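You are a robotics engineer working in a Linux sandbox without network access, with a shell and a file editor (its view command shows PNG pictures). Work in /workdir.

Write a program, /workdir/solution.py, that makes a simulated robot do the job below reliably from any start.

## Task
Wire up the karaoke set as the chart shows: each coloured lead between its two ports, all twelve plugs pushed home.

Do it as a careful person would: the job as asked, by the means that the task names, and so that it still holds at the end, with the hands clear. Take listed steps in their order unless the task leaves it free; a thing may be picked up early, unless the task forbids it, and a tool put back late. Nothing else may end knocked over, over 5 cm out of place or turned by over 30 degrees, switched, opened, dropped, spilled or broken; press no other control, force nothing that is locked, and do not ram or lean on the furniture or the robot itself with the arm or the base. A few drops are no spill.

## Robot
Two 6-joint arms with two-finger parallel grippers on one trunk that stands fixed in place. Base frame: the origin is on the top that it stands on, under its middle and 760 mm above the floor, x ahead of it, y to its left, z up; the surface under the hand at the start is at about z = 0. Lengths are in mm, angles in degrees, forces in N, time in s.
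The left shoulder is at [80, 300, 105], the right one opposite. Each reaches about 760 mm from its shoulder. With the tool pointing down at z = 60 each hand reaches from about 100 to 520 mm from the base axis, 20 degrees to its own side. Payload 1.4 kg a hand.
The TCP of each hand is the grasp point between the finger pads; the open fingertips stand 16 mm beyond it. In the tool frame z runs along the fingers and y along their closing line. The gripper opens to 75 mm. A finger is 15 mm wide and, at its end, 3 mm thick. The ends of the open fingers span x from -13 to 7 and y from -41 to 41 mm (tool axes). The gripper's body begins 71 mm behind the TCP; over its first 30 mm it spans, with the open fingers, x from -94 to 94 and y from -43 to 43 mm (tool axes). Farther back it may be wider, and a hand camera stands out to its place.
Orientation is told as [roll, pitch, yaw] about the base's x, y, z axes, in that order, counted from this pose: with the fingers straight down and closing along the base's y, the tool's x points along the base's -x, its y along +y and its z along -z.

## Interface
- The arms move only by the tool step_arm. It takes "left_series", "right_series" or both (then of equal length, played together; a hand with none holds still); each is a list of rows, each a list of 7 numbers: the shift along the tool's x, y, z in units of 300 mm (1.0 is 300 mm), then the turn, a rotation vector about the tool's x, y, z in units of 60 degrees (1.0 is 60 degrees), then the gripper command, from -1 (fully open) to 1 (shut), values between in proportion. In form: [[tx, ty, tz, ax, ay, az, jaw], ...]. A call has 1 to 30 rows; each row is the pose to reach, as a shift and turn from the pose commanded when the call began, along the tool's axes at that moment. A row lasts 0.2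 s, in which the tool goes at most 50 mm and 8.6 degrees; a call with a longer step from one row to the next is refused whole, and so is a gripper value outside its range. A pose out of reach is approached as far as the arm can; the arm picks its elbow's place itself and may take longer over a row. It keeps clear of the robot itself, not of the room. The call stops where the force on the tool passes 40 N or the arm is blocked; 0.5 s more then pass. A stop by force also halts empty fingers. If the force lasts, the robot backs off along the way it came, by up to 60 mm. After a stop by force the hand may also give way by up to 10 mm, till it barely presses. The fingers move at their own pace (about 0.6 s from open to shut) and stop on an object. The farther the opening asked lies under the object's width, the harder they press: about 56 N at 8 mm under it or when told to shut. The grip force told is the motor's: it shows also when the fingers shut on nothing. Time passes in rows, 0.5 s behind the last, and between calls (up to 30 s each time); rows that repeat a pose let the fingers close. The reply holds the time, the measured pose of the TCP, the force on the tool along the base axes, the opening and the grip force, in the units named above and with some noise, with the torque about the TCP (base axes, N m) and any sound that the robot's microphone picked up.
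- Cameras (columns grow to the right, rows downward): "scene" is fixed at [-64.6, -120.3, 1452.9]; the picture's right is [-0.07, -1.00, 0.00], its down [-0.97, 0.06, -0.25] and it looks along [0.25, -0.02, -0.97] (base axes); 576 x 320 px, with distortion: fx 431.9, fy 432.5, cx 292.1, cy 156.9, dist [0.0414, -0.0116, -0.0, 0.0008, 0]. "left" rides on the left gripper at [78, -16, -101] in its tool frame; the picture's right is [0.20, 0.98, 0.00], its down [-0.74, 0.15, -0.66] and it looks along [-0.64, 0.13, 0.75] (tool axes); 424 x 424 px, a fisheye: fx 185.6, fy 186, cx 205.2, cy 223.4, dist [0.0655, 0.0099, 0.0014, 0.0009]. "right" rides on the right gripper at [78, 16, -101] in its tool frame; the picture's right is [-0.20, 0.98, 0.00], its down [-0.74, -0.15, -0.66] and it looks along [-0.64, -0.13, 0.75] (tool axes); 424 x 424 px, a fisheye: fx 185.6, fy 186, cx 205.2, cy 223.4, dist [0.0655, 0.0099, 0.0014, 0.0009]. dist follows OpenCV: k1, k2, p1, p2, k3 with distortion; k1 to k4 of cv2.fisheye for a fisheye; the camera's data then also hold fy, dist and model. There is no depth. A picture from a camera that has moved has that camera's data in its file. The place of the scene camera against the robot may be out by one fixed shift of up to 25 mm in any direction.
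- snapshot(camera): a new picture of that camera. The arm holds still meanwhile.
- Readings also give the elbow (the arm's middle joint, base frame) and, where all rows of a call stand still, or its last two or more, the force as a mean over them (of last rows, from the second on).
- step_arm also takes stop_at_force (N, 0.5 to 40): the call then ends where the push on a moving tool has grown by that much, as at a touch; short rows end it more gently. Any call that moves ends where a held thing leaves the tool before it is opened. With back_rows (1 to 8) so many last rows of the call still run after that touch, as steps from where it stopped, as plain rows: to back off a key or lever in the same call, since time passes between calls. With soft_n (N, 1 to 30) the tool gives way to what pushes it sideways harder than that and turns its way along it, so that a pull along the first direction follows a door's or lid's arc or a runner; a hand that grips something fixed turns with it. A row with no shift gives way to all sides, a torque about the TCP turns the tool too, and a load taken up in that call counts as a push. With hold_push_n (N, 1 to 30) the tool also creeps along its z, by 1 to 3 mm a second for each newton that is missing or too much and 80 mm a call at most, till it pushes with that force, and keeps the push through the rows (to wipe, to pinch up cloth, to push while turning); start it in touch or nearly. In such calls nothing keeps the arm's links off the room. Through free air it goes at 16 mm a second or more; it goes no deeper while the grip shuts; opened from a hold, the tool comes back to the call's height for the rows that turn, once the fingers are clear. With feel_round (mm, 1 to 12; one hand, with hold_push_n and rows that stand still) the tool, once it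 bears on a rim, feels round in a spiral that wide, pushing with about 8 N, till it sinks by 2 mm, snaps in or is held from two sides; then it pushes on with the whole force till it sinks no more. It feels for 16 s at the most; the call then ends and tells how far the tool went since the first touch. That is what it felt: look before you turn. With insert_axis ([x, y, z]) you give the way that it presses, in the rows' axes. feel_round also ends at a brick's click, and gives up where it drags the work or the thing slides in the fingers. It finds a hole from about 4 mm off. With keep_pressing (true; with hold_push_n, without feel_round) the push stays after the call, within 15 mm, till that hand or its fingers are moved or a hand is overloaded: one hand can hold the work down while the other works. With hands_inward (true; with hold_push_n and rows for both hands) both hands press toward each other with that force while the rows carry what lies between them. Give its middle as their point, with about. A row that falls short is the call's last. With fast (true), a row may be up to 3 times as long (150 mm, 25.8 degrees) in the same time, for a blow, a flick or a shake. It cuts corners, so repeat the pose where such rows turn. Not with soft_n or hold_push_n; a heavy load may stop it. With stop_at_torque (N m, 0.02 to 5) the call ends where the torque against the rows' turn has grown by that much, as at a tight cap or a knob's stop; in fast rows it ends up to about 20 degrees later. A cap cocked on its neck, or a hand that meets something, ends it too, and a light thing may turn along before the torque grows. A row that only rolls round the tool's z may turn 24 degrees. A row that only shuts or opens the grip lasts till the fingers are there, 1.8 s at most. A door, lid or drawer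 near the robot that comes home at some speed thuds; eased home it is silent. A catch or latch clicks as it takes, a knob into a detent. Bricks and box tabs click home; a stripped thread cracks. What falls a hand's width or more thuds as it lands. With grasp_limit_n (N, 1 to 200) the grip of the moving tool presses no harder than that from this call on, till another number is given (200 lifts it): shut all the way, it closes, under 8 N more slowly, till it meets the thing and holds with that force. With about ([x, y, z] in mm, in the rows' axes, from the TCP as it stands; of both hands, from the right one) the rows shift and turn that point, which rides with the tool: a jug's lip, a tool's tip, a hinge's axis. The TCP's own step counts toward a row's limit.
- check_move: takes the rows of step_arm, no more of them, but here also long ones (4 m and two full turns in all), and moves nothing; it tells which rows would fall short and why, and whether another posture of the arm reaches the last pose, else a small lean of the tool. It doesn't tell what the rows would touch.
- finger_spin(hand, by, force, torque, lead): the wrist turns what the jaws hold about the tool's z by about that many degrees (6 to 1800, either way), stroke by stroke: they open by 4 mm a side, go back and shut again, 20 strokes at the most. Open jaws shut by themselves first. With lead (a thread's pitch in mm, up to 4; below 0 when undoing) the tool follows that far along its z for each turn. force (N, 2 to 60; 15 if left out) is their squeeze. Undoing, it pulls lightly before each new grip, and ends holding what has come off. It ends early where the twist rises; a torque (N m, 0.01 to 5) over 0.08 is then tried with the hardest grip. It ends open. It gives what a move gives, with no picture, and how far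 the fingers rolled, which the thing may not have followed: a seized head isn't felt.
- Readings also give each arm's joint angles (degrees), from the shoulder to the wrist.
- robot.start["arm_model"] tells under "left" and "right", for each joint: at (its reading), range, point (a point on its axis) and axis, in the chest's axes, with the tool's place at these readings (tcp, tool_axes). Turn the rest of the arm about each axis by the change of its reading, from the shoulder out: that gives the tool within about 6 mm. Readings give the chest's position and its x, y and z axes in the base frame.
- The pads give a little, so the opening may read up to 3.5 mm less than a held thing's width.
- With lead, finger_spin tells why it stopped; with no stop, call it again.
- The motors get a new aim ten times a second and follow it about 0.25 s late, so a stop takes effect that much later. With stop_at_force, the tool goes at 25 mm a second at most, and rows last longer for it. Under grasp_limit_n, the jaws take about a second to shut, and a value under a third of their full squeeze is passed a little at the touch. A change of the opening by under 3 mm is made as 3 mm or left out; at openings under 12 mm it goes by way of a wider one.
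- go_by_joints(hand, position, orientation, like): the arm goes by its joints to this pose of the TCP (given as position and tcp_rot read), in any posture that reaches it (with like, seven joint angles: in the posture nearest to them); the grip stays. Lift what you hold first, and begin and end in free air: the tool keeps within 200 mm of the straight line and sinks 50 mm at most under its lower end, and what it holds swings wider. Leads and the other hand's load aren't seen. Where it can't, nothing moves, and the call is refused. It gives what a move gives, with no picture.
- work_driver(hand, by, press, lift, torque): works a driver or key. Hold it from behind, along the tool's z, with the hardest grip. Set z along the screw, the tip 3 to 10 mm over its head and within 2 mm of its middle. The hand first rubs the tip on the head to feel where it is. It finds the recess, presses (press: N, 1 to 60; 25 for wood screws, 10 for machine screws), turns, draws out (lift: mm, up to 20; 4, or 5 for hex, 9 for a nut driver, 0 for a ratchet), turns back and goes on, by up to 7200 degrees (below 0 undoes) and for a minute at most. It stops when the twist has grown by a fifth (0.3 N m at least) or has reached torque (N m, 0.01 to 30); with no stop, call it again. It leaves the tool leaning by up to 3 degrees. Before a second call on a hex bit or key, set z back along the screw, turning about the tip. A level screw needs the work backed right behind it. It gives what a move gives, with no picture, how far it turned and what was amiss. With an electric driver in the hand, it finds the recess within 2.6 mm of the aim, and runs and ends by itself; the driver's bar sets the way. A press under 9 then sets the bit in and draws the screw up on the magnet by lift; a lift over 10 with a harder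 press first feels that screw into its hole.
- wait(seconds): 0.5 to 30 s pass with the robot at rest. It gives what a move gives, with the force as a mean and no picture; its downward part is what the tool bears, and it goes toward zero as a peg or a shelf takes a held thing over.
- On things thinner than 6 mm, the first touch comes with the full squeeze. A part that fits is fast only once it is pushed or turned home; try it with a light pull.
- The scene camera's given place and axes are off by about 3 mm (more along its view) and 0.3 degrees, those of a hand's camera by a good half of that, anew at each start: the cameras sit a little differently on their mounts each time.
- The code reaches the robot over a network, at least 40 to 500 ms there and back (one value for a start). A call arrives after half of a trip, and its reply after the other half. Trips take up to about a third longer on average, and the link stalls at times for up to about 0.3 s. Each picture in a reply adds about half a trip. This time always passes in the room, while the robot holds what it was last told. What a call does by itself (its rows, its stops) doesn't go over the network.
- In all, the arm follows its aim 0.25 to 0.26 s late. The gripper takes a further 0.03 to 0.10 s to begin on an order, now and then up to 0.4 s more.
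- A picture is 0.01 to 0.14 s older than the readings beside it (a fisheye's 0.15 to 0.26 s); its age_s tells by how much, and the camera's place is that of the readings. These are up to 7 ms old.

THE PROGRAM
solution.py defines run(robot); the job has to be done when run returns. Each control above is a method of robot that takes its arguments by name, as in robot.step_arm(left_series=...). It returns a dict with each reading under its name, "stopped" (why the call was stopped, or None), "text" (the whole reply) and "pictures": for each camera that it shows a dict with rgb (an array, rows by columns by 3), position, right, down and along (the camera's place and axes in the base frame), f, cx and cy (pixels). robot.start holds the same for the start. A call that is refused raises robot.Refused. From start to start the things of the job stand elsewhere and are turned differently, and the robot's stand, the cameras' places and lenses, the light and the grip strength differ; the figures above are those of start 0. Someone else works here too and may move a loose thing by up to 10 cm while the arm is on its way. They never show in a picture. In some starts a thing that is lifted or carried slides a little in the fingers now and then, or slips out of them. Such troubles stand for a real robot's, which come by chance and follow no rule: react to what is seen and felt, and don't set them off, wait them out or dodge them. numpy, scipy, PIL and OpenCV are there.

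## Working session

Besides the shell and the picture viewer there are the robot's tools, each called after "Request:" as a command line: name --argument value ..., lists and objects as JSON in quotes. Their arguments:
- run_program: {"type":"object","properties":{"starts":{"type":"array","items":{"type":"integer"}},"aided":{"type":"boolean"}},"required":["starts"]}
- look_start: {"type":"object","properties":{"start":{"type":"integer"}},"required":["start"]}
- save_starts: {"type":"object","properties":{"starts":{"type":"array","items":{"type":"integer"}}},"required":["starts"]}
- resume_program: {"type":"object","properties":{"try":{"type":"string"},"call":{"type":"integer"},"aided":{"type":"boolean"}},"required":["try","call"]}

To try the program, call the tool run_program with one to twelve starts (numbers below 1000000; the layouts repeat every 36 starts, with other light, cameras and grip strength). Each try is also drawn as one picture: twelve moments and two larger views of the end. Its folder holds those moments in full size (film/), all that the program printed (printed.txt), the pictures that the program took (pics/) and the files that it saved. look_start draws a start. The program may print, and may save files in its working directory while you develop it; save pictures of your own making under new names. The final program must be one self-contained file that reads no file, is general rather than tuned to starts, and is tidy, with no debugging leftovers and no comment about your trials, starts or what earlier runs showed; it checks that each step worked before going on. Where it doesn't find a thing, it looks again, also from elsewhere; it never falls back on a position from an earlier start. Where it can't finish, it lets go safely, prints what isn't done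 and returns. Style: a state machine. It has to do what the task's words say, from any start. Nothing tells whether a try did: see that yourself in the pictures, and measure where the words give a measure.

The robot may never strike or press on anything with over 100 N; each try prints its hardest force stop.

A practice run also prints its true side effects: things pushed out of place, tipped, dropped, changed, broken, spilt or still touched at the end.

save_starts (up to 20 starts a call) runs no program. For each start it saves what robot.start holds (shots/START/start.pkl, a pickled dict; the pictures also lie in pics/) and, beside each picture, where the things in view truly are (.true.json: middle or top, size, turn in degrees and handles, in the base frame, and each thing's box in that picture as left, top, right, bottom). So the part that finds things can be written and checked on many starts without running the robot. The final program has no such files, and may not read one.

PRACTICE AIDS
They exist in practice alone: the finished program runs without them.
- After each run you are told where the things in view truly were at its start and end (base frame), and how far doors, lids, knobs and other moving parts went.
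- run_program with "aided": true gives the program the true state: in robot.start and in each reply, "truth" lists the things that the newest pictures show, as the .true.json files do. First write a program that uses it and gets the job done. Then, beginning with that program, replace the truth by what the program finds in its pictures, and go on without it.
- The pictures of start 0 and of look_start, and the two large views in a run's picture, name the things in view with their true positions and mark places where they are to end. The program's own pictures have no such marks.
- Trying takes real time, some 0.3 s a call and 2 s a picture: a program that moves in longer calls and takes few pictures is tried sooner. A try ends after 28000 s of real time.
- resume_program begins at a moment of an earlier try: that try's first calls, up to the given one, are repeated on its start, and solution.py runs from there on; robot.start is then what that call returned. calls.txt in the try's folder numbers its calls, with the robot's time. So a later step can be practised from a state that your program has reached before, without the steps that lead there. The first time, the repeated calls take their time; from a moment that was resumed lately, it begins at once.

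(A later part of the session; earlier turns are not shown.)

```bash
cd /workdir && cat build.sh && wc -l src/*.py dev.py && cat src/00_head.py src/10_geometry.py src/20_view.py
```

```text
#!/bin/bash
# build.sh [extra files...] : sol.py = the modules; solution.py = sol.py + extras
cd /workdir; cat src/*.py > sol.py; cat sol.py "$@" > solution.py
    9 src/00_head.py
   68 src/10_geometry.py
   92 src/20_view.py
  321 src/30_faces.py
  240 src/40_plugs.py
  208 src/50_arm.py
  121 src/60_room.py
  549 src/70_job.py
   84 dev.py
 1692 total
"""Wires up the karaoke set."""
import copy
import math
from itertools import product

import cv2
import numpy as np
from scipy.spatial.transform import Rotation

# ---------------------------------------------------------------- geometry

UP = np.array([0.0, 0.0, 1.0])
TOOL_DOWN = np.diag([-1.0, 1.0, -1.0])


def unit(vector):
    return vector / np.linalg.norm(vector, axis=-1, keepdims=True)


def turn(degrees):
    """The rotation matrix of a rotation vector."""
    return Rotation.from_rotvec(np.array(degrees, float), degrees=True).as_matrix()


def turn_of(matrix):
    """The rotation vector of a rotation matrix."""
    return Rotation.from_matrix(matrix).as_rotvec(degrees=True)


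def tool_axes(tilt, yaw):
    """Axes of a tool that faces along yaw, its fingers swung forward by tilt."""
    return turn([0, 0, yaw]) @ turn([0, -tilt, 0]) @ TOOL_DOWN


def heading(yaw):
    return np.array([math.cos(math.radians(yaw)), math.sin(math.radians(yaw)), 0.0])


def yaw_of(vector):
    return math.degrees(math.atan2(vector[1], vector[0]))


def between(corners, count=5):
    """The corners of a convex body together with points on all lines between them."""
    corners = np.array(corners, float)
    share = np.linspace(0, 1, count)[:, None, None, None]
    return (corners[:, None] * share + corners[None] * (1 - share)).reshape(-1, 3)


def disc(radius):
    return cv2.getStructuringElement(cv2.MORPH_ELLIPSE, (2 * radius + 1, 2 * radius + 1))


def peak_offset(before, top, after):
    """Where a parabola through three samples peaks, counted from the middle one."""
    return (before - after) / min(2 * (before - 2 * top + after), -1e-9)


def robust_fit(misfit, prior, start):
    """Minimises |misfit(x)|^2 + |prior(x)|^2, discounting outliers among the misfits.

    Returns x, its covariance and the misfits that remain."""
    x = np.array(start, float)
    steps = 1e-3 * np.eye(len(x))
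    for scale in (12, 6, 3, 2, 2, 2):
        def stacked(at):
            return np.concatenate([misfit(at), prior(at)])

        rest, values = misfit(x), stacked(x)
        weight = np.ones(len(values))
        weight[:len(rest)] = 1 / (1 + (rest / scale) ** 2)
        slope = np.array([stacked(x + step) - values for step in steps]).T / 1e-3
        covariance = np.linalg.inv(slope.T @ (weight[:, None] * slope))
        x -= covariance @ slope.T @ (weight * values)
    return x, covariance, misfit(x)


# ---------------------------------------------------------------- pictures

TABLE_TONE = np.array([140.0, 143.0, 128.0])
HUES = {"red": 3, "orange": 24, "yellow": 46, "green": 127, "blue": 220, "purple": 275}
LEAST_SATURATION = {"red": 0.45, "orange": 0.5, "yellow": 0.5, "green": 0.28, "blue": 0.38, "purple": 0.22}
COLOURS = list(HUES)
FINGER_PARTS = [
    [(5, 0, 17.5), (5, 3, 17.5), (-7, 0, 16), (-7, 3, 16), (4, 0, -7), (4, 9, -7), (-24, 0, -7), (-24, 4, -7)],
    [(4, 0, -7), (4, 9, -7), (-24, 0, -7), (-24, 4, -7), (5, 3, -52), (5, 25, -52), (-45, 0, -34),
     (-45, 8, -34), (5, 26, -68), (-60, 0, -45)],
]


class View:
    """A hand camera's picture, placed where the arm's readings say that it was taken."""

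    def __init__(self, picture, position, axes, opening):
        self.tool_position, self.tool_axes = position, axes
        self.eye = np.array(picture["position"], float)
        left, _, right = np.linalg.svd(np.array([picture[name] for name in ("right", "down", "along")], float).T)
        self.axes = left @ right
        self.focal = np.array([picture["f"], picture["fy"]])
        self.centre = np.array([picture["cx"], picture["cy"]])
        self.lens = np.poly1d([*picture["dist"][::-1], 1.0])
        rgb = np.asarray(picture["rgb"], np.float32)
        pixels = np.dstack(np.meshgrid(np.arange(rgb.shape[1]), np.arange(rgb.shape[0])))
        self.hidden = self._gripper_mask(pixels, opening)
        self.rgb = self._balanced(rgb, pixels)
        self.grey = self.rgb.mean(axis=2)
        self.colour = self._colour_labels()

    def shift(self, position, axes):
        """Places the picture anew, given a better pose of the tool."""
        swing = axes @ self.tool_axes.T
        self.eye, self.axes = position + swing @ (self.eye - self.tool_position), swing @ self.axes
        self.tool_position, self.tool_axes = position, axes

    def project(self, points):
        seen = (np.asarray(points, float) - self.eye) @ self.axes
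        aside = np.hypot(seen[..., 0], seen[..., 1]) + 1e-9
        angle = np.arctan2(aside, seen[..., 2])
        return seen[..., :2] * (angle * self.lens(angle ** 2) / aside)[..., None] * self.focal + self.centre

    def ray(self, pixels):
        flat = (np.asarray(pixels, float) - self.centre) / self.focal
        radius = np.hypot(flat[..., 0], flat[..., 1]) + 1e-9
        angles = np.linspace(0, 1.8, 2000)
        angle = np.interp(radius, angles * self.lens(angles ** 2), angles)
        seen = np.concatenate([flat * (np.sin(angle) / radius)[..., None], np.cos(angle)[..., None]], axis=-1)
        return seen @ self.axes.T

    @staticmethod
    def sample(image, pixels):
        smooth = image.dtype == np.float32
        return cv2.remap(image, pixels.astype(np.float32), None, cv2.INTER_CUBIC if smooth else cv2.INTER_NEAREST,
                         borderMode=cv2.BORDER_REPLICATE)

    def cover(self, mask, corners):
        """Paints the outline of a convex body into mask."""
        outline = cv2.convexHull(np.int32(np.round(self.project(between(corners)) * 8)))
        cv2.fillConvexPoly(mask, outline, 1, cv2.LINE_8, 3)

    def _gripper_mask(self, pixels, opening):
        """Marks the pixels that show the hand itself or lie outside the lens's circle."""
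        mask = np.uint8(np.linalg.norm(pixels - self.centre, axis=2) > 1.21 * self.focal[0])
        mask[[0, -1]] = mask[:, [0, -1]] = 1
        half = max(38, opening / 2 + 20)
        parts = [(np.array(part) + [0, opening / 2, 0]) * [1, side, 1] for part in FINGER_PARTS for side in (1, -1)]
        parts.append(list(product((2, -94), (half, -half), (-65, -85))))
        parts.append(list(product((-14, -74), (32, -32), (-80, -220))))
        for part in parts:
            self.cover(mask, self.tool_position + np.array(part) @ self.tool_axes.T)
        return cv2.dilate(mask, disc(2))

    def _balanced(self, rgb, pixels):
        """Takes out the camera's brightness and colour cast, going by the table top."""
        thinned = np.s_[::4, ::4]
        table = (self.ray(pixels[thinned])[..., 2] < -0.6) & (self.hidden[thinned] == 0)
        tones = rgb[thinned][table]
        tones = tones[tones.sum(axis=1) > 0.6 * np.percentile(tones.sum(axis=1), 70)]
        return rgb * np.float32(TABLE_TONE / np.maximum(np.median(tones, axis=0), 1))

    def _colour_labels(self):
        """Per pixel, 1 + the index of the lead colour that it shows, or 0."""
        hue, saturation, value = cv2.split(cv2.cvtColor(cv2.GaussianBlur(self.rgb, (0, 0), 0.6), cv2.COLOR_RGB2HSV))
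        off = np.abs((hue[..., None] - np.float32(list(HUES.values())) + 180) % 360 - 180)
        nearest = off.argmin(axis=2)
        needed = np.array([LEAST_SATURATION[colour] for colour in COLOURS])[nearest]
        vivid = (saturation > needed) & (saturation * value > 18) & (off.min(axis=2) < 30)
        return np.uint8(np.where(vivid, nearest + 1, 0))
```

```bash
cd /workdir && cat src/30_faces.py
```

```text
# ---------------------------------------------------------------- the boxes

# Capitals as pen strokes, 69 high: the width of each and its lines as x, y, x, y, ...
GLYPHS = {
    " ": (28, []),
    "1": (56, [[11, 52, 30, 65, 30, 5], [12, 5, 47, 5]]),
    "2": (56, [[10, 54, 18, 64, 37, 64, 44, 55, 42, 43, 10, 12, 10, 5, 46, 5]]),
    "A": (72, [[9, 0, 33, 69, 39, 69, 63, 0], [20, 23, 52, 23]]),
    "B": (72, [[46, 36, 61, 28, 61, 13, 48, 6, 14, 6, 14, 63, 46, 63, 57, 57, 57, 44, 46, 36, 14, 36]]),
    "C": (72, [[60, 52, 51, 62, 30, 64, 15, 54, 11, 35, 15, 15, 30, 5, 51, 6, 62, 18]]),
    "E": (67, [[58, 6, 14, 6, 14, 63, 56, 63], [14, 35, 53, 35]]),
    "F": (61, [[14, 0, 14, 63, 52, 63], [14, 32, 51, 32]]),
    "G": (78, [[62, 53, 53, 63, 30, 64, 15, 54, 11, 35, 15, 15, 30, 5, 52, 5, 66, 13, 66, 31, 45, 31]]),
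    "H": (72, [[14, 0, 14, 69], [58, 0, 58, 69], [14, 35, 58, 35]]),
    "I": (28, [[14, 0, 14, 69]]),
    "L": (61, [[14, 69, 14, 6, 53, 6]]),
    "M": (83, [[13, 0, 13, 69, 19, 69, 42, 2, 64, 69, 70, 69, 70, 0]]),
    "N": (72, [[13, 0, 13, 69, 17, 69, 55, 0, 59, 0, 59, 69]]),
    "O": (78, [[48, 64, 30, 64, 15, 54, 11, 35, 15, 15, 30, 5, 48, 5, 63, 15, 67, 35, 63, 54, 48, 64]]),
    "R": (72, [[14, 0, 14, 63, 48, 63, 60, 56, 60, 40, 48, 32, 14, 32], [42, 32, 62, 0]]),
    "S": (67, [[54, 54, 46, 64, 22, 64, 13, 55, 15, 43, 52, 28, 56, 16, 46, 5, 20, 5, 10, 16]]),
    "T": (61, [[7, 63, 54, 63], [30, 63, 30, 0]]),
    "U": (72, [[13, 69, 13, 20, 22, 6, 48, 6, 58, 20, 58, 69]]),
    "X": (67, [[9, 0, 57, 69], [58, 0, 10, 69]]),
}
PORT_HEIGHT = 30.0
ART_SCALE = 2
ART_MARGIN = 20


def lettering(text):
    """The text in white on black, capitals 69 pixels high, the first row at the foot."""
    image = np.zeros((70, sum(GLYPHS[letter][0] for letter in text)), np.uint8)
    left = 0
    for letter in text:
        width, strokes = GLYPHS[letter]
        cv2.polylines(image, [np.int32(stroke).reshape(-1, 2) + [left, 0] for stroke in strokes], False, 255, 13)
        left += width
    return np.float32(image) / 255


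class Panel:
    """What the front of a box looks like, in mm: a to the right and b up from the middle of its row of ports."""

    def __init__(self, half_width, foot, top, depth, ports, words, tones, cone=None):
        self.half_width, self.foot, self.top, self.depth = half_width, foot, top, depth
        self.ports, self.tones = {label: a for label, (a, _) in ports.items()}, tones
        self.corner = np.array([-round(half_width), round(foot)]) - ART_MARGIN
        size = (np.array([round(half_width), round(top)]) + ART_MARGIN - self.corner) * ART_SCALE + 1
        self.grid = np.dstack(np.meshgrid(*map(np.arange, size))) / ART_SCALE + self.corner
        self.art = np.ones(size[::-1], np.float32)
        self.patches, self.edges = [], []
        for a, bore in ports.values():
            self._paint_disc((a, 0), 9, tones["socket"])
            self._paint_disc((a, 0), bore + 1.4, tones["ring"])
            self._paint_disc((a, 0), bore, tones["socket"] * 0.7)
            self.patches.append(((a, 0), (11, 11)))
        self.title = [self._paint_word(*word) for word in words][0]
        for a in np.linspace(12 - half_width, half_width - 12, round(half_width / 10)):
            self.edges += [((a, foot), (0, -1)), ((a, top), (0, 1))]
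        for b in np.linspace(foot + 12, top - 12, round((top - foot) / 20)):
            self.edges += [((-half_width, b), (-1, 0)), ((half_width, b), (1, 0))]
        if cone:
            b, radius = cone
            self._paint_disc((0, b), radius, tones["cone"])
            for angle in np.radians(np.arange(0, 360, 30)):
                self.patches.append(((radius * math.cos(angle), b + radius * math.sin(angle)), (7, 7)))

    def _paint_disc(self, centre, radius, tone):
        inside = (radius - np.linalg.norm(self.grid - centre, axis=2)) * ART_SCALE + 0.5
        self.art += np.float32(np.clip(inside, 0, 1) * (tone - self.art))

    def _paint_word(self, text, a, b, height):
        image, scale = np.pad(lettering(text), 20), 69 / height
        place = (self.grid - (a, b)) * scale + (np.array(image.shape[::-1]) - 1) / 2
        ink = cv2.remap(cv2.GaussianBlur(image, (0, 0), 0.2 * scale), np.float32(place), None, cv2.INTER_LINEAR)
        self.art += ink * (self.tones["ink"] - self.art)
        width = (image.shape[1] - 40) / scale
        count = math.ceil(width / 24)
        for piece in range(count):
            self.patches.append(((a + width * ((piece + 0.5) / count - 0.5), b), (width / count / 2 + 2, height / 2 + 2)))
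        return self.window((a, b), (max(width / 2 + 3, 24), height / 2 + 2))

    def window(self, centre, half):
        """The slice of the art round a place."""
        low, high = (np.round((np.array(centre) + side * np.array(half) - self.corner) * ART_SCALE).astype(int)
                     for side in (-1, 1))
        return np.s_[low[1]:high[1] + 1, low[0]:high[0] + 1]


LARGE_BORE, SMALL_BORE = 3.3, 1.8
LIGHT_PANEL = {"ink": 0.2, "socket": 0.15, "ring": 0.55}
GREY_PANEL = {"ink": 2.7, "socket": 0.45, "ring": 1.15}
DARK_PANEL = {"ink": 3.5, "socket": 0.7, "ring": 1.6, "cone": 0.6}


def source_panel(title, labels, bore):
    words = [(title, -0.25, 32.2, 10.55), (labels[0], -30.25, 17, 9), (labels[1], 29.75, 17, 9)]
    return Panel(74.3, -24.5, 44.4, 130, {labels[0]: (-30, bore), labels[1]: (30, bore)}, words, GREY_PANEL)


def speaker_panel(title):
    words = [(title, -0.25, 131.7, 10.6), ("IN", -0.25, 17, 8.8)]
    return Panel(54.2, -24.6, 144.6, 120, {"IN": (0, LARGE_BORE)}, words, DARK_PANEL, cone=(75, 44.5))


def mixer_panel():
    ports = {"OUT L": (-100, LARGE_BORE), "MIC 1": (-60, LARGE_BORE), "MIC 2": (-20, LARGE_BORE),
             "MUSIC L": (20, SMALL_BORE), "MUSIC R": (60, SMALL_BORE), "OUT R": (100, LARGE_BORE)}
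    heights = {"OUT": 8.0, "MIC": 8.55, "MUSIC": 5.8}
    words = [(label, a - 0.25, 16.8, heights[label.split()[0]]) for label, (a, _) in ports.items()]
    return Panel(123.5, -23.5, 63.5, 110, ports, [("ECHO MIXER", -0.25, 51.7, 10.5)] + words, LIGHT_PANEL)


PANELS = {"MIXER": mixer_panel(), "LEFT": speaker_panel("LEFT"), "RIGHT": speaker_panel("RIGHT"),
          "MICS": source_panel("MICS", "AB", LARGE_BORE), "MUSIC": source_panel("MUSIC", "LR", SMALL_BORE)}


class Box:
    """A box. The pose is the middle of its row of ports and three angles: roll, pitch and the yaw of the way in."""

    def __init__(self, name, pose):
        self.name, self.panel = name, PANELS[name]
        self.pose = np.array(pose, float)
        self.covariance = np.diag([20.0, 20, 20, 3, 3, 8]) ** 2
        self.seen_from = None
        self.score = 0.0

    @staticmethod
    def frame(pose):
        """The front's origin and its axes to the right, up and inward."""
        inward, left, up = Rotation.from_euler("xyz", pose[3:], degrees=True).as_matrix().T
        return pose[:3], -left, up, inward

    @property
    def yaw(self):
        return self.pose[5]

    @property
    def inward(self):
        return self.frame(self.pose)[3]

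    def place(self, ab):
        origin, right, up, _ = self.frame(self.pose)
        ab = np.asarray(ab, float)
        return origin + ab[..., :1] * right + ab[..., 1:] * up

    def port(self, label):
        return self.place([self.panel.ports[label], 0])

    def corners(self):
        panel = self.panel
        front = self.place(list(product((-panel.half_width, panel.half_width), (panel.foot, panel.top))))
        return np.vstack([front, front + panel.depth * self.inward])

    def track(self, view, reach, others=()):
        """Corrects the pose by a new picture, looking up to reach mm off. Tells whether the front was seen."""
        trial = copy.copy(self)
        level = np.array([0, 0, PORT_HEIGHT, 0, 0, 0])
        if self.seen_from is None:
            expected = np.where([1, 1, 0, 0, 0, 1], self.pose, level)
            covariance = np.diag([30.0, 30, 10, 3, 3, 10]) ** 2
        else:
            moved = np.linalg.norm(view.eye - self.seen_from)
            expected = self.pose
            covariance = self.covariance + np.diag([0.7 + 0.04 * moved] * 3 + [0.3 + 0.012 * moved] * 3) ** 2
        stiffness = np.linalg.cholesky(np.linalg.inv(covariance)).T
        blind = view.hidden | cv2.dilate(np.uint8(view.colour > 0), disc(2))
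        for other in others:
            corners = other.corners()
            depth = (corners - self.pose[:3]) @ self.inward
            if depth.min() < -5:
                view.cover(blind, corners - np.maximum(depth, 0)[:, None] * self.inward)
        for radius in [r for r in (16, 8) if r < 2 * reach] + [4, 2.5]:
            marks, score = trial._marks(view, blind, radius)
            if score < 0.6 or len(marks) < 4:
                return False
            places, rays, weights = map(np.array, zip(*marks))

            def misfit(pose):
                origin, right, up, inward = self.frame(pose)
                hits = view.eye - origin + rays * ((origin - view.eye) @ inward / (rays @ inward))[:, None]
                return np.sum((hits @ np.array([right, up]).T - places) * weights, axis=1)

            trial.pose, trial.covariance, rest = robust_fit(misfit, lambda pose: stiffness @ (pose - expected), trial.pose)
        if np.mean(np.abs(rest) < 3) < 0.6:
            return False
        self.pose, self.covariance, self.seen_from, self.score = trial.pose, trial.covariance, view.eye, score
        return True

    def title_likeness(self, view):
        """How well the title reads as this box's, from -1 to 1."""
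        panel = self.panel
        places = panel.grid[panel.title]
        pixels = view.project(self.place(places))
        clear = view.sample(view.hidden, pixels) == 0
        if clear.mean() < 0.7:
            return 0.0
        art = cv2.GaussianBlur(panel.art, (0, 0), 0.7 * self._grain(view, places.mean(axis=(0, 1))) * ART_SCALE)[panel.title]
        image = view.sample(view.grey, pixels)
        parts = [part / (cv2.blur(part, (41, 81)) + 1e-3) for part in (art, image)]
        return np.corrcoef(*[(part - part.mean(axis=1, keepdims=True))[clear] for part in parts])[0, 1]

    def _marks(self, view, blind, radius):
        """Finds print and edges near where they are expected.

        Each mark is a place on the panel, the ray that shows it and the direction and weight in which it counts."""
        panel = self.panel
        pixels = view.project(self.place(panel.grid))
        image, clear = view.sample(view.grey, pixels), view.sample(blind, pixels) == 0
        found, score = [], 0.0
        for centre, half in panel.patches:
            match = self._match_patch(image, clear, centre, half, radius, self._grain(view, centre))
            if match:
                likeness, shift, directions = match
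                found += [(centre, shift, direction) for direction in directions]
                score += likeness ** 2 * len(directions) / 2
        for centre, outward in panel.edges:
            if radius <= (4 if outward == (0, -1) else 8):
                shift = self._match_edge(view, image, clear, centre, np.array(outward), radius)
                if shift is not None:
                    found.append((centre, shift, 0.6 * np.array(outward)))
        return [(centre, unit(self.place(centre + shift) - view.eye),
                 direction / math.hypot(0.12, 0.15 * self._grain(view, centre)))
                for centre, shift, direction in found], score

    def _grain(self, view, place):
        """How many mm of the panel one pixel covers."""
        sight = self.place(place) - view.eye
        return np.linalg.norm(sight) / view.focal[0] / math.sqrt(max(unit(sight) @ self.inward, 0.01))

    def _match_patch(self, image, clear, centre, half, radius, grain):
        panel = self.panel
        window, margin = panel.window(centre, half), round(radius * ART_SCALE)
        around = tuple(slice(part.start - margin, part.stop + margin) for part in window)
        if grain > 3.2 or clear[window].mean() < 0.25:
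            return None
        art = cv2.GaussianBlur(panel.art[around], (0, 0), 0.7 * grain * ART_SCALE)
        middle = np.s_[margin:-margin, margin:-margin]
        if radius > 4:
            scores = cv2.matchTemplate(image[around], art[middle], cv2.TM_CCOEFF_NORMED)
        else:
            scores = cv2.matchTemplate(art, image[window], cv2.TM_CCOEFF_NORMED, mask=np.uint8(clear[window]))[::-1, ::-1]
        scores = np.where(np.abs(scores) <= 1, scores, 0)
        steps = np.arange(-margin, margin + 1) / margin
        row, column = np.unravel_index(np.argmax(scores - 0.05 * np.add.outer(steps ** 2, steps ** 2)), scores.shape)
        if not (0 < row < 2 * margin and 0 < column < 2 * margin) or scores[row, column] < 0.7:
            return None
        near = scores[row - 1:row + 2, column - 1:column + 2]
        slope = np.array([near[1, 2] - near[1, 0], near[2, 1] - near[0, 1]]) / 2
        twist = (near[0, 0] + near[2, 2] - near[0, 2] - near[2, 0]) / 4
        bend = -np.array([[near[1, 0] + near[1, 2] - 2 * near[1, 1], twist], [twist, near[0, 1] + near[2, 1] - 2 * near[1, 1]]])
        sharpness, axes = np.linalg.eigh(bend)
        firm = [(value, axis) for value, axis in zip(sharpness, axes.T) if value > max(0.15 * sharpness[1], 1e-4)]
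        fine = sum(axis * np.clip(slope @ axis / value, -1, 1) for value, axis in firm)
        trust = math.sqrt(clear[window].mean()) * min(1.0, 0.35 / math.sqrt(1.001 - near[1, 1] ** 2))
        return near[1, 1], (np.array([column, row]) - margin + fine) / ART_SCALE, [trust * axis for _, axis in firm]

    def _match_edge(self, view, image, clear, centre, outward, radius):
        _, right, up, inward = self.frame(self.pose)
        sight, grain = view.eye - self.place(centre), self._grain(view, centre)
        wall = self.panel.depth * (sight @ (outward[0] * right + outward[1] * up)) / (self.panel.depth - sight @ inward)
        window = self.panel.window(centre, np.where(outward == 0, 7, radius + 1.5))
        if grain > 3.2 or not clear[window].all() or 0 < wall < radius + 3:
            return None
        profile = image[window].mean(axis=abs(outward[1]))[::outward.sum()]
        step = np.gradient(cv2.GaussianBlur(profile[None], (0, 0), 1.0)[0]) * ART_SCALE * grain
        step = -step if self.panel.tones["ink"] < 1 else np.abs(step)
        best = 2 + int(np.argmax(step[2:-2]))
        rivals = step[np.abs(np.arange(len(step)) - best) > 2.5 * grain * ART_SCALE]
        if best in (2, len(step) - 3) or step[best] < 5 or rivals.max(initial=0) > 0.6 * step[best]:
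            return None
        return self.panel.grid[window].mean(axis=(0, 1)) - centre + outward * (
            best + peak_offset(*step[best - 1:best + 2]) - (len(step) - 1) / 2) / ART_SCALE


def fine_detail(image):
    """What is left of a picture of 2 mm a pixel without its grain and its shading."""
    return cv2.GaussianBlur(image, (0, 0), 1.3) - cv2.GaussianBlur(image, (0, 0), 4)


def find_boxes(view, names):
    """Searches a picture for the fronts of boxes that stand on the table and face the robot."""
    patterns, hits = {}, {name: [] for name in names}
    for name in names:
        panel = PANELS[name]
        half = np.array([panel.half_width, (panel.top - panel.foot) / 2]) - 5
        window = panel.window((0, (panel.top + panel.foot) / 2), half)
        thinned = np.s_[::2 * ART_SCALE, ::2 * ART_SCALE]
        patterns[name] = (fine_detail(cv2.blur(panel.art, (3, 3))[window][thinned]), panel.grid[window][0, 0])
    a, b = np.meshgrid(np.arange(-320, 321, 2.0), np.arange(-42, 165, 2.0))
    shade = np.log(view.grey.clip(0) + 25)
    blind = view.hidden | cv2.dilate(np.uint8(view.colour > 0), disc(1))
    for yaw, distance in product(range(-24, 25, 8), np.geomspace(150, 400, 26)):
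        plane = Box(names[0], [*(view.eye + distance * heading(yaw))[:2], PORT_HEIGHT, 0, 0, yaw])
        coarse = view.project(plane.place(np.dstack([a, b])[::4, ::4]))
        pixels = view.sample(np.float32(coarse), np.dstack([a - a[0, 0], b - b[0, 0]]) / 8)
        detail = fine_detail(view.sample(shade, pixels)) * (cv2.dilate(view.sample(blind, pixels), disc(4)) == 0)
        for name, (pattern, corner) in patterns.items():
            strip = detail[:len(pattern) + 22]
            power = cv2.matchTemplate(strip ** 2, np.ones_like(pattern), cv2.TM_CCORR) + 2e-4 * pattern.size
            scores = cv2.matchTemplate(strip, pattern, cv2.TM_CCORR) / np.sqrt(power * np.sum(pattern ** 2))
            row, column = np.unravel_index(scores.argmax(), scores.shape)
            hits[name].append((scores.max(), [*plane.place([a[row, column], b[row, column]] - corner), 0, 0, yaw]))
    found = []
    for name in names:
        tried = []
        for score, pose in sorted(hits[name], reverse=True):
            if score < 0.3 or len(tried) == 3:
                break
            if all(np.linalg.norm(np.subtract(pose, other)[:2]) > 30 for other in tried):
                tried.append(pose)
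                box = Box(name, pose)
                if box.track(view, 8) and (box.score > 10.5 or box.title_likeness(view) > 0.75):
                    found.append(box)
                    break
    return [box for box in found if not any(
        np.linalg.norm(other.pose[:3] - box.pose[:3]) < 60 and other.title_likeness(view) > box.title_likeness(view)
        for other in found)]
```

```bash
cd /workdir && cat src/40_plugs.py
```

```text
# ---------------------------------------------------------------- the plugs

BODY_LENGTH, BOOT_LENGTH = 32.0, 10.0
SMALL_PLUGS = ("purple", "red")
EDGE_BIAS = -0.3  # pixels by which a plug's outline shows beyond its true one
HAND_FRAME = tool_axes(45, 0)


class Plug:
    """A plug. The pose is the middle of its coloured body, then its pitch and yaw."""

    def __init__(self, colour, pose):
        self.colour, self.label = colour, COLOURS.index(colour) + 1
        self.radius, self.pin = (6.0, 14.0) if colour in SMALL_PLUGS else (7.5, 30.0)
        self.pose = np.array(pose, float)
        self.covariance = np.diag([20.0, 20, 1.5, 1.5, 10]) ** 2
        self.seen_from = None

    @staticmethod
    def direction(pose):
        return heading(pose[4]) * math.cos(math.radians(pose[3])) + UP * math.sin(math.radians(pose[3]))

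    @property
    def middle(self):
        return self.pose[:3]

    @property
    def yaw(self):
        return self.pose[4]

    @property
    def axis(self):
        return self.direction(self.pose)

    @property
    def tip(self):
        return self.middle + self.axis * (BODY_LENGTH / 2 + self.pin)

    def sample(self, view, image, along, across):
        """What an image holds on a grid that lies through the plug's axis and faces the camera."""
        axis = self.axis
        aside = unit(np.cross(axis, self.middle - view.eye))
        grid = self.middle + np.array(along)[:, None, None] * axis + np.array(across)[:, None] * aside
        return view.sample(image, view.project(grid))

    def likeness(self, view):
        """How well the body matches the picture, from 0 to 1."""
        def share(along, across):
            return np.mean(self.sample(view, view.colour, along, across) == self.label)

        body = share([-13, -6, 0, 6, 13], self.radius * np.array([-0.6, 0, 0.6]))
        beside = share([-10, -3, 3, 10], [-self.radius - 3, self.radius + 3])
        return body * (1 - 0.7 * beside) * (1 - 0.5 * share([-23, 23], [-3, 3]))

    def forwardness(self, view):
        """Above 0 if the black boot and the coloured cord are at the rear, below 0 if the pin is."""
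        tint = self._tint(view)
        vivid = view.rgb @ np.float32(tint / (tint @ tint))

        def rearness(way):
            cord = self.sample(view, vivid, way * np.arange(29, 40, 2), np.arange(-4, 5)).max(axis=1).mean()
            boot = self.sample(view, view.grey, way * np.arange(20, 25), [-1, 0, 1]).mean()
            return cord - boot / TABLE_TONE.mean()

        return rearness(-1) - rearness(1)

    def track(self, view, reach):
        """Corrects the pose by the body's outline, looking up to reach pixels off. Tells whether that was found."""
        stiffness = np.linalg.cholesky(np.linalg.inv(self.covariance + self._drift(view))).T
        pose = self.pose
        for radius in (reach, 3, 2):
            along, offsets, tangents = self._outline(view, pose)
            if len(along) < 10:
                return False

            def outline(at):
                return at[:3] + along[:, None] * self.direction(at) + offsets

            pixels = view.project(outline(pose))
            normals = unit((view.project(outline(pose) + 0.1 * tangents) - pixels)[:, ::-1] * [1, -1])
            normals *= np.sign(np.sum(normals * (view.project(outline(pose) + 0.1 * offsets) - pixels), axis=1))[:, None]
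            shifts = self._edges(view, pixels, normals, radius)
            found = ~np.isnan(shifts)
            if found.sum() < max(8, 0.4 * len(found)):
                return False

            def misfit(at):
                return (np.sum((view.project(outline(at)) - pixels) * normals, axis=1) + at[5] - shifts)[found] / 0.3

            def prior(at):
                return np.append(stiffness @ (at[:5] - self.pose), (at[5] - EDGE_BIAS) / 0.2)

            fit, spread, rest = robust_fit(misfit, prior, np.append(pose, 0))
            pose = fit[:5]; self.bias = fit[5]
        self.fit = np.sum(np.abs(rest) < 2.5) / len(found)
        if self.fit < 0.68:
            return False
        self.pose, self.covariance, self.seen_from = pose, spread[:5, :5], view.eye
        return True

    def _drift(self, view):
        """How much less certain the pose has become since the last picture."""
        moved = 0 if self.seen_from is None else np.linalg.norm(view.eye - self.seen_from)
        return np.diag([0.3 + 0.015 * moved] * 3 + [0.2 + 0.005 * moved] * 2) ** 2

    def _tint(self, view):
        """The plug's colour in a picture, less its grey."""
        colours = self.sample(view, view.rgb, np.arange(-15, 16, 3), np.arange(-8, 9)).reshape(-1, 3)
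        labels = self.sample(view, view.colour, np.arange(-15, 16, 3), np.arange(-8, 9)).ravel()
        colour = np.average(colours, axis=0, weights=(labels == self.label) + 1e-6)
        return colour - colour.mean()

    def _rim(self, view, pose, points):
        """Takes points as (along the axis, angle from the camera's side, whether on a straight edge).

        Gives how far along the axis they lie, how far off it, and which way the outline runs there."""
        axis = self.direction(pose)
        aside = unit(np.cross(axis, view.eye - pose[:3]))
        along, angle, straight = (np.array(column)[:, None] for column in zip(*points))
        offsets = self.radius * (np.cos(angle) * np.cross(aside, axis) + np.sin(angle) * aside)
        return along[:, 0], offsets, np.where(straight, axis, np.cross(axis, unit(offsets)))

    def _outline(self, view, pose):
        """The part of the body's silhouette that is in sight, as _rim gives it."""
        axis, sight = self.direction(pose), view.eye - pose[:3]
        height = np.linalg.norm(np.cross(axis, sight))
        limb = math.acos(min(1.0, self.radius / height))
        points = []
        for end in (-BODY_LENGTH / 2, BODY_LENGTH / 2):
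            faces_eye = (sight @ axis - end) * end > 0
            points += [(end, angle, False) for angle in np.radians(np.arange(-172.5, 180, 15))
                       if (abs(angle) > limb) == faces_eye]
        count = int(10 * height / np.linalg.norm(sight))
        points += [(at, angle, True) for at in np.linspace(-16, 16, count + 2)[1:-1] for angle in (-limb, limb)]
        along, offsets, tangents = self._rim(view, pose, points)
        places = pose[:3] + along[:, None] * axis + offsets
        boot = pose[:3] - (BODY_LENGTH / 2 + np.linspace(0, BOOT_LENGTH, 6))[:, None] * axis - view.eye
        keep = (view.sample(view.hidden, view.project(places)[None])[0] == 0) & (
            np.linalg.norm(np.cross(unit(places - view.eye)[:, None], boot), axis=2).min(axis=1) > 4.5)
        return along[keep], offsets[keep], tangents[keep]

    def _edges(self, view, pixels, normals, radius):
        """How far along each normal the plug's colour ends, or nan."""
        shifts = np.full(len(pixels), np.nan)
        steps = np.arange(-radius - 2, radius + 2.1, 0.25)
        places = pixels[:, None] + steps[:, None] * normals[:, None]
        inside = view.sample(view.colour, places) == self.label
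        change = np.gradient(view.sample(view.rgb, places), axis=1)
        sharpness = np.linalg.norm(change - 0.7 * change.mean(axis=2, keepdims=True), axis=2)
        for index, (flags, profile) in enumerate(zip(inside, sharpness)):
            ends = [at for at in range(7, len(steps) - 8) if flags[at - 5:at + 1].all() and not flags[at + 1:at + 6].any()]
            if ends:
                end = min(ends, key=lambda at: abs(steps[at]))
                best = end - 6 + int(np.argmax(profile[end - 6:end + 7]))
                if abs(best - end) < 6:
                    shifts[index] = steps[best] + 0.25 * peak_offset(*profile[best - 1:best + 2])
        return shifts


class HeldPlug(Plug):
    """A plug between the fingers, posed as if the tool stood at the origin with the axes HAND_FRAME.

    The camera sees its rear face only. Its axis is known from how it lay when it was taken."""

    def __init__(self, plug, position, axes):
        swing = HAND_FRAME @ axes.T
        x, _, z = swing @ (plug.middle - position)
        super().__init__(plug.colour, [x, 0, z, math.degrees(math.asin((swing @ heading(plug.yaw))[2])), 0])

    def in_room(self, point, position, axes):
        return position + axes @ HAND_FRAME.T @ point

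    def tool_pose(self, tip, way, tilt):
        """The tool's pose that puts the plug's tip at a place and its axis along a level way."""
        axes = tool_axes(tilt, yaw_of(way))
        axes = turn(np.degrees(np.cross(axes @ HAND_FRAME.T @ self.axis, way))) @ axes
        return tip - self.in_room(self.tip, 0, axes), axes

    def point_at(self, place, position, axes):
        """Turns the plug about its rear face so that its axis runs through a place in the room."""
        rear = self.middle - self.axis * BODY_LENGTH / 2
        way = unit(HAND_FRAME @ axes.T @ (place - position) - rear)
        self.pose = np.array([*(rear + way * BODY_LENGTH / 2), math.degrees(math.asin(way[2])), yaw_of(way)])

    def track(self, view, reach):
        view = copy.copy(view)
        view.shift(np.zeros(3), HAND_FRAME)
        self.covariance, self.seen_from = np.diag([0.0, 3, 3, 0, 0]) ** 2, None
        return super().track(view, reach)

    def _drift(self, view):
        return 1e-4 * np.eye(5)

    def _outline(self, view, pose):
        return self._rim(view, pose, [(-BODY_LENGTH / 2, angle, False) for angle in np.radians(np.arange(-142.5, 150, 15))])

    def _edges(self, view, pixels, normals, radius):
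        """Where along each normal the tint fades most steeply, or nan."""
        steps = np.arange(-radius - 0.5, radius + 0.6, 0.25)
        tint = self._tint(view)
        vivid = view.sample(view.rgb, pixels[:, None] + steps[:, None] * normals[:, None]) @ tint / (tint @ tint)
        shifts = np.full(len(pixels), np.nan)
        for index, fading in enumerate(-4 * np.gradient(vivid, axis=1)):
            best = int(np.argmax(fading))
            if 0 < best < len(steps) - 1 and fading[best] > 0.12:
                shifts[index] = steps[best] + 0.25 * peak_offset(*fading[best - 1:best + 2])
        return shifts


def find_plugs(view, colours=COLOURS):
    """The plugs that lie on the table in a picture."""
    plugs = []
    for colour in colours:
        model = Plug(colour, np.zeros(5))
        mask = np.uint8((view.colour == model.label) & (view.hidden == 0))
        inset = cv2.distanceTransform(cv2.morphologyEx(mask, cv2.MORPH_CLOSE, disc(1)), cv2.DIST_L2, 5)
        rows, columns = np.nonzero(inset > 1.5)
        rays = view.ray(np.column_stack([columns, rows]))
        ranges = (model.radius - view.eye[2]) / np.minimum(rays[:, 2], -1e-3)
        thick = (ranges < 400) & ((inset[rows, columns] - 0.3) * ranges / view.focal[0] > 0.6 * model.radius)
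        cores = np.zeros_like(mask)
        cores[rows[thick], columns[thick]] = 1
        count, pieces = cv2.connectedComponents(cv2.dilate(cores, disc(1)))
        for piece in range(1, count):
            chosen = thick & (pieces[rows, columns] == piece)
            middle = view.eye + np.mean(rays[chosen] * ranges[chosen, None], axis=0)
            trials = [Plug(colour, [*(middle + shift * heading(yaw)), 0, yaw])
                      for yaw in range(-80, 91, 10) for shift in (0, -4, 4, -8, 8)]
            plug = max(trials, key=lambda trial: trial.likeness(view))
            if plug.likeness(view) < 0.5 or not plug.track(view, 4) or plug.likeness(view) < 0.65:
                continue
            if plug.sample(view, view.hidden, [-30, 0, 30], [0]).any():
                continue
            if plug.forwardness(view) < 0:
                plug.pose[3:] = -plug.pose[3], plug.yaw - math.copysign(180, plug.yaw)
            if all(np.linalg.norm(plug.middle - other.middle) > 12 for other in plugs):
                plugs.append(plug)
    return plugs
```

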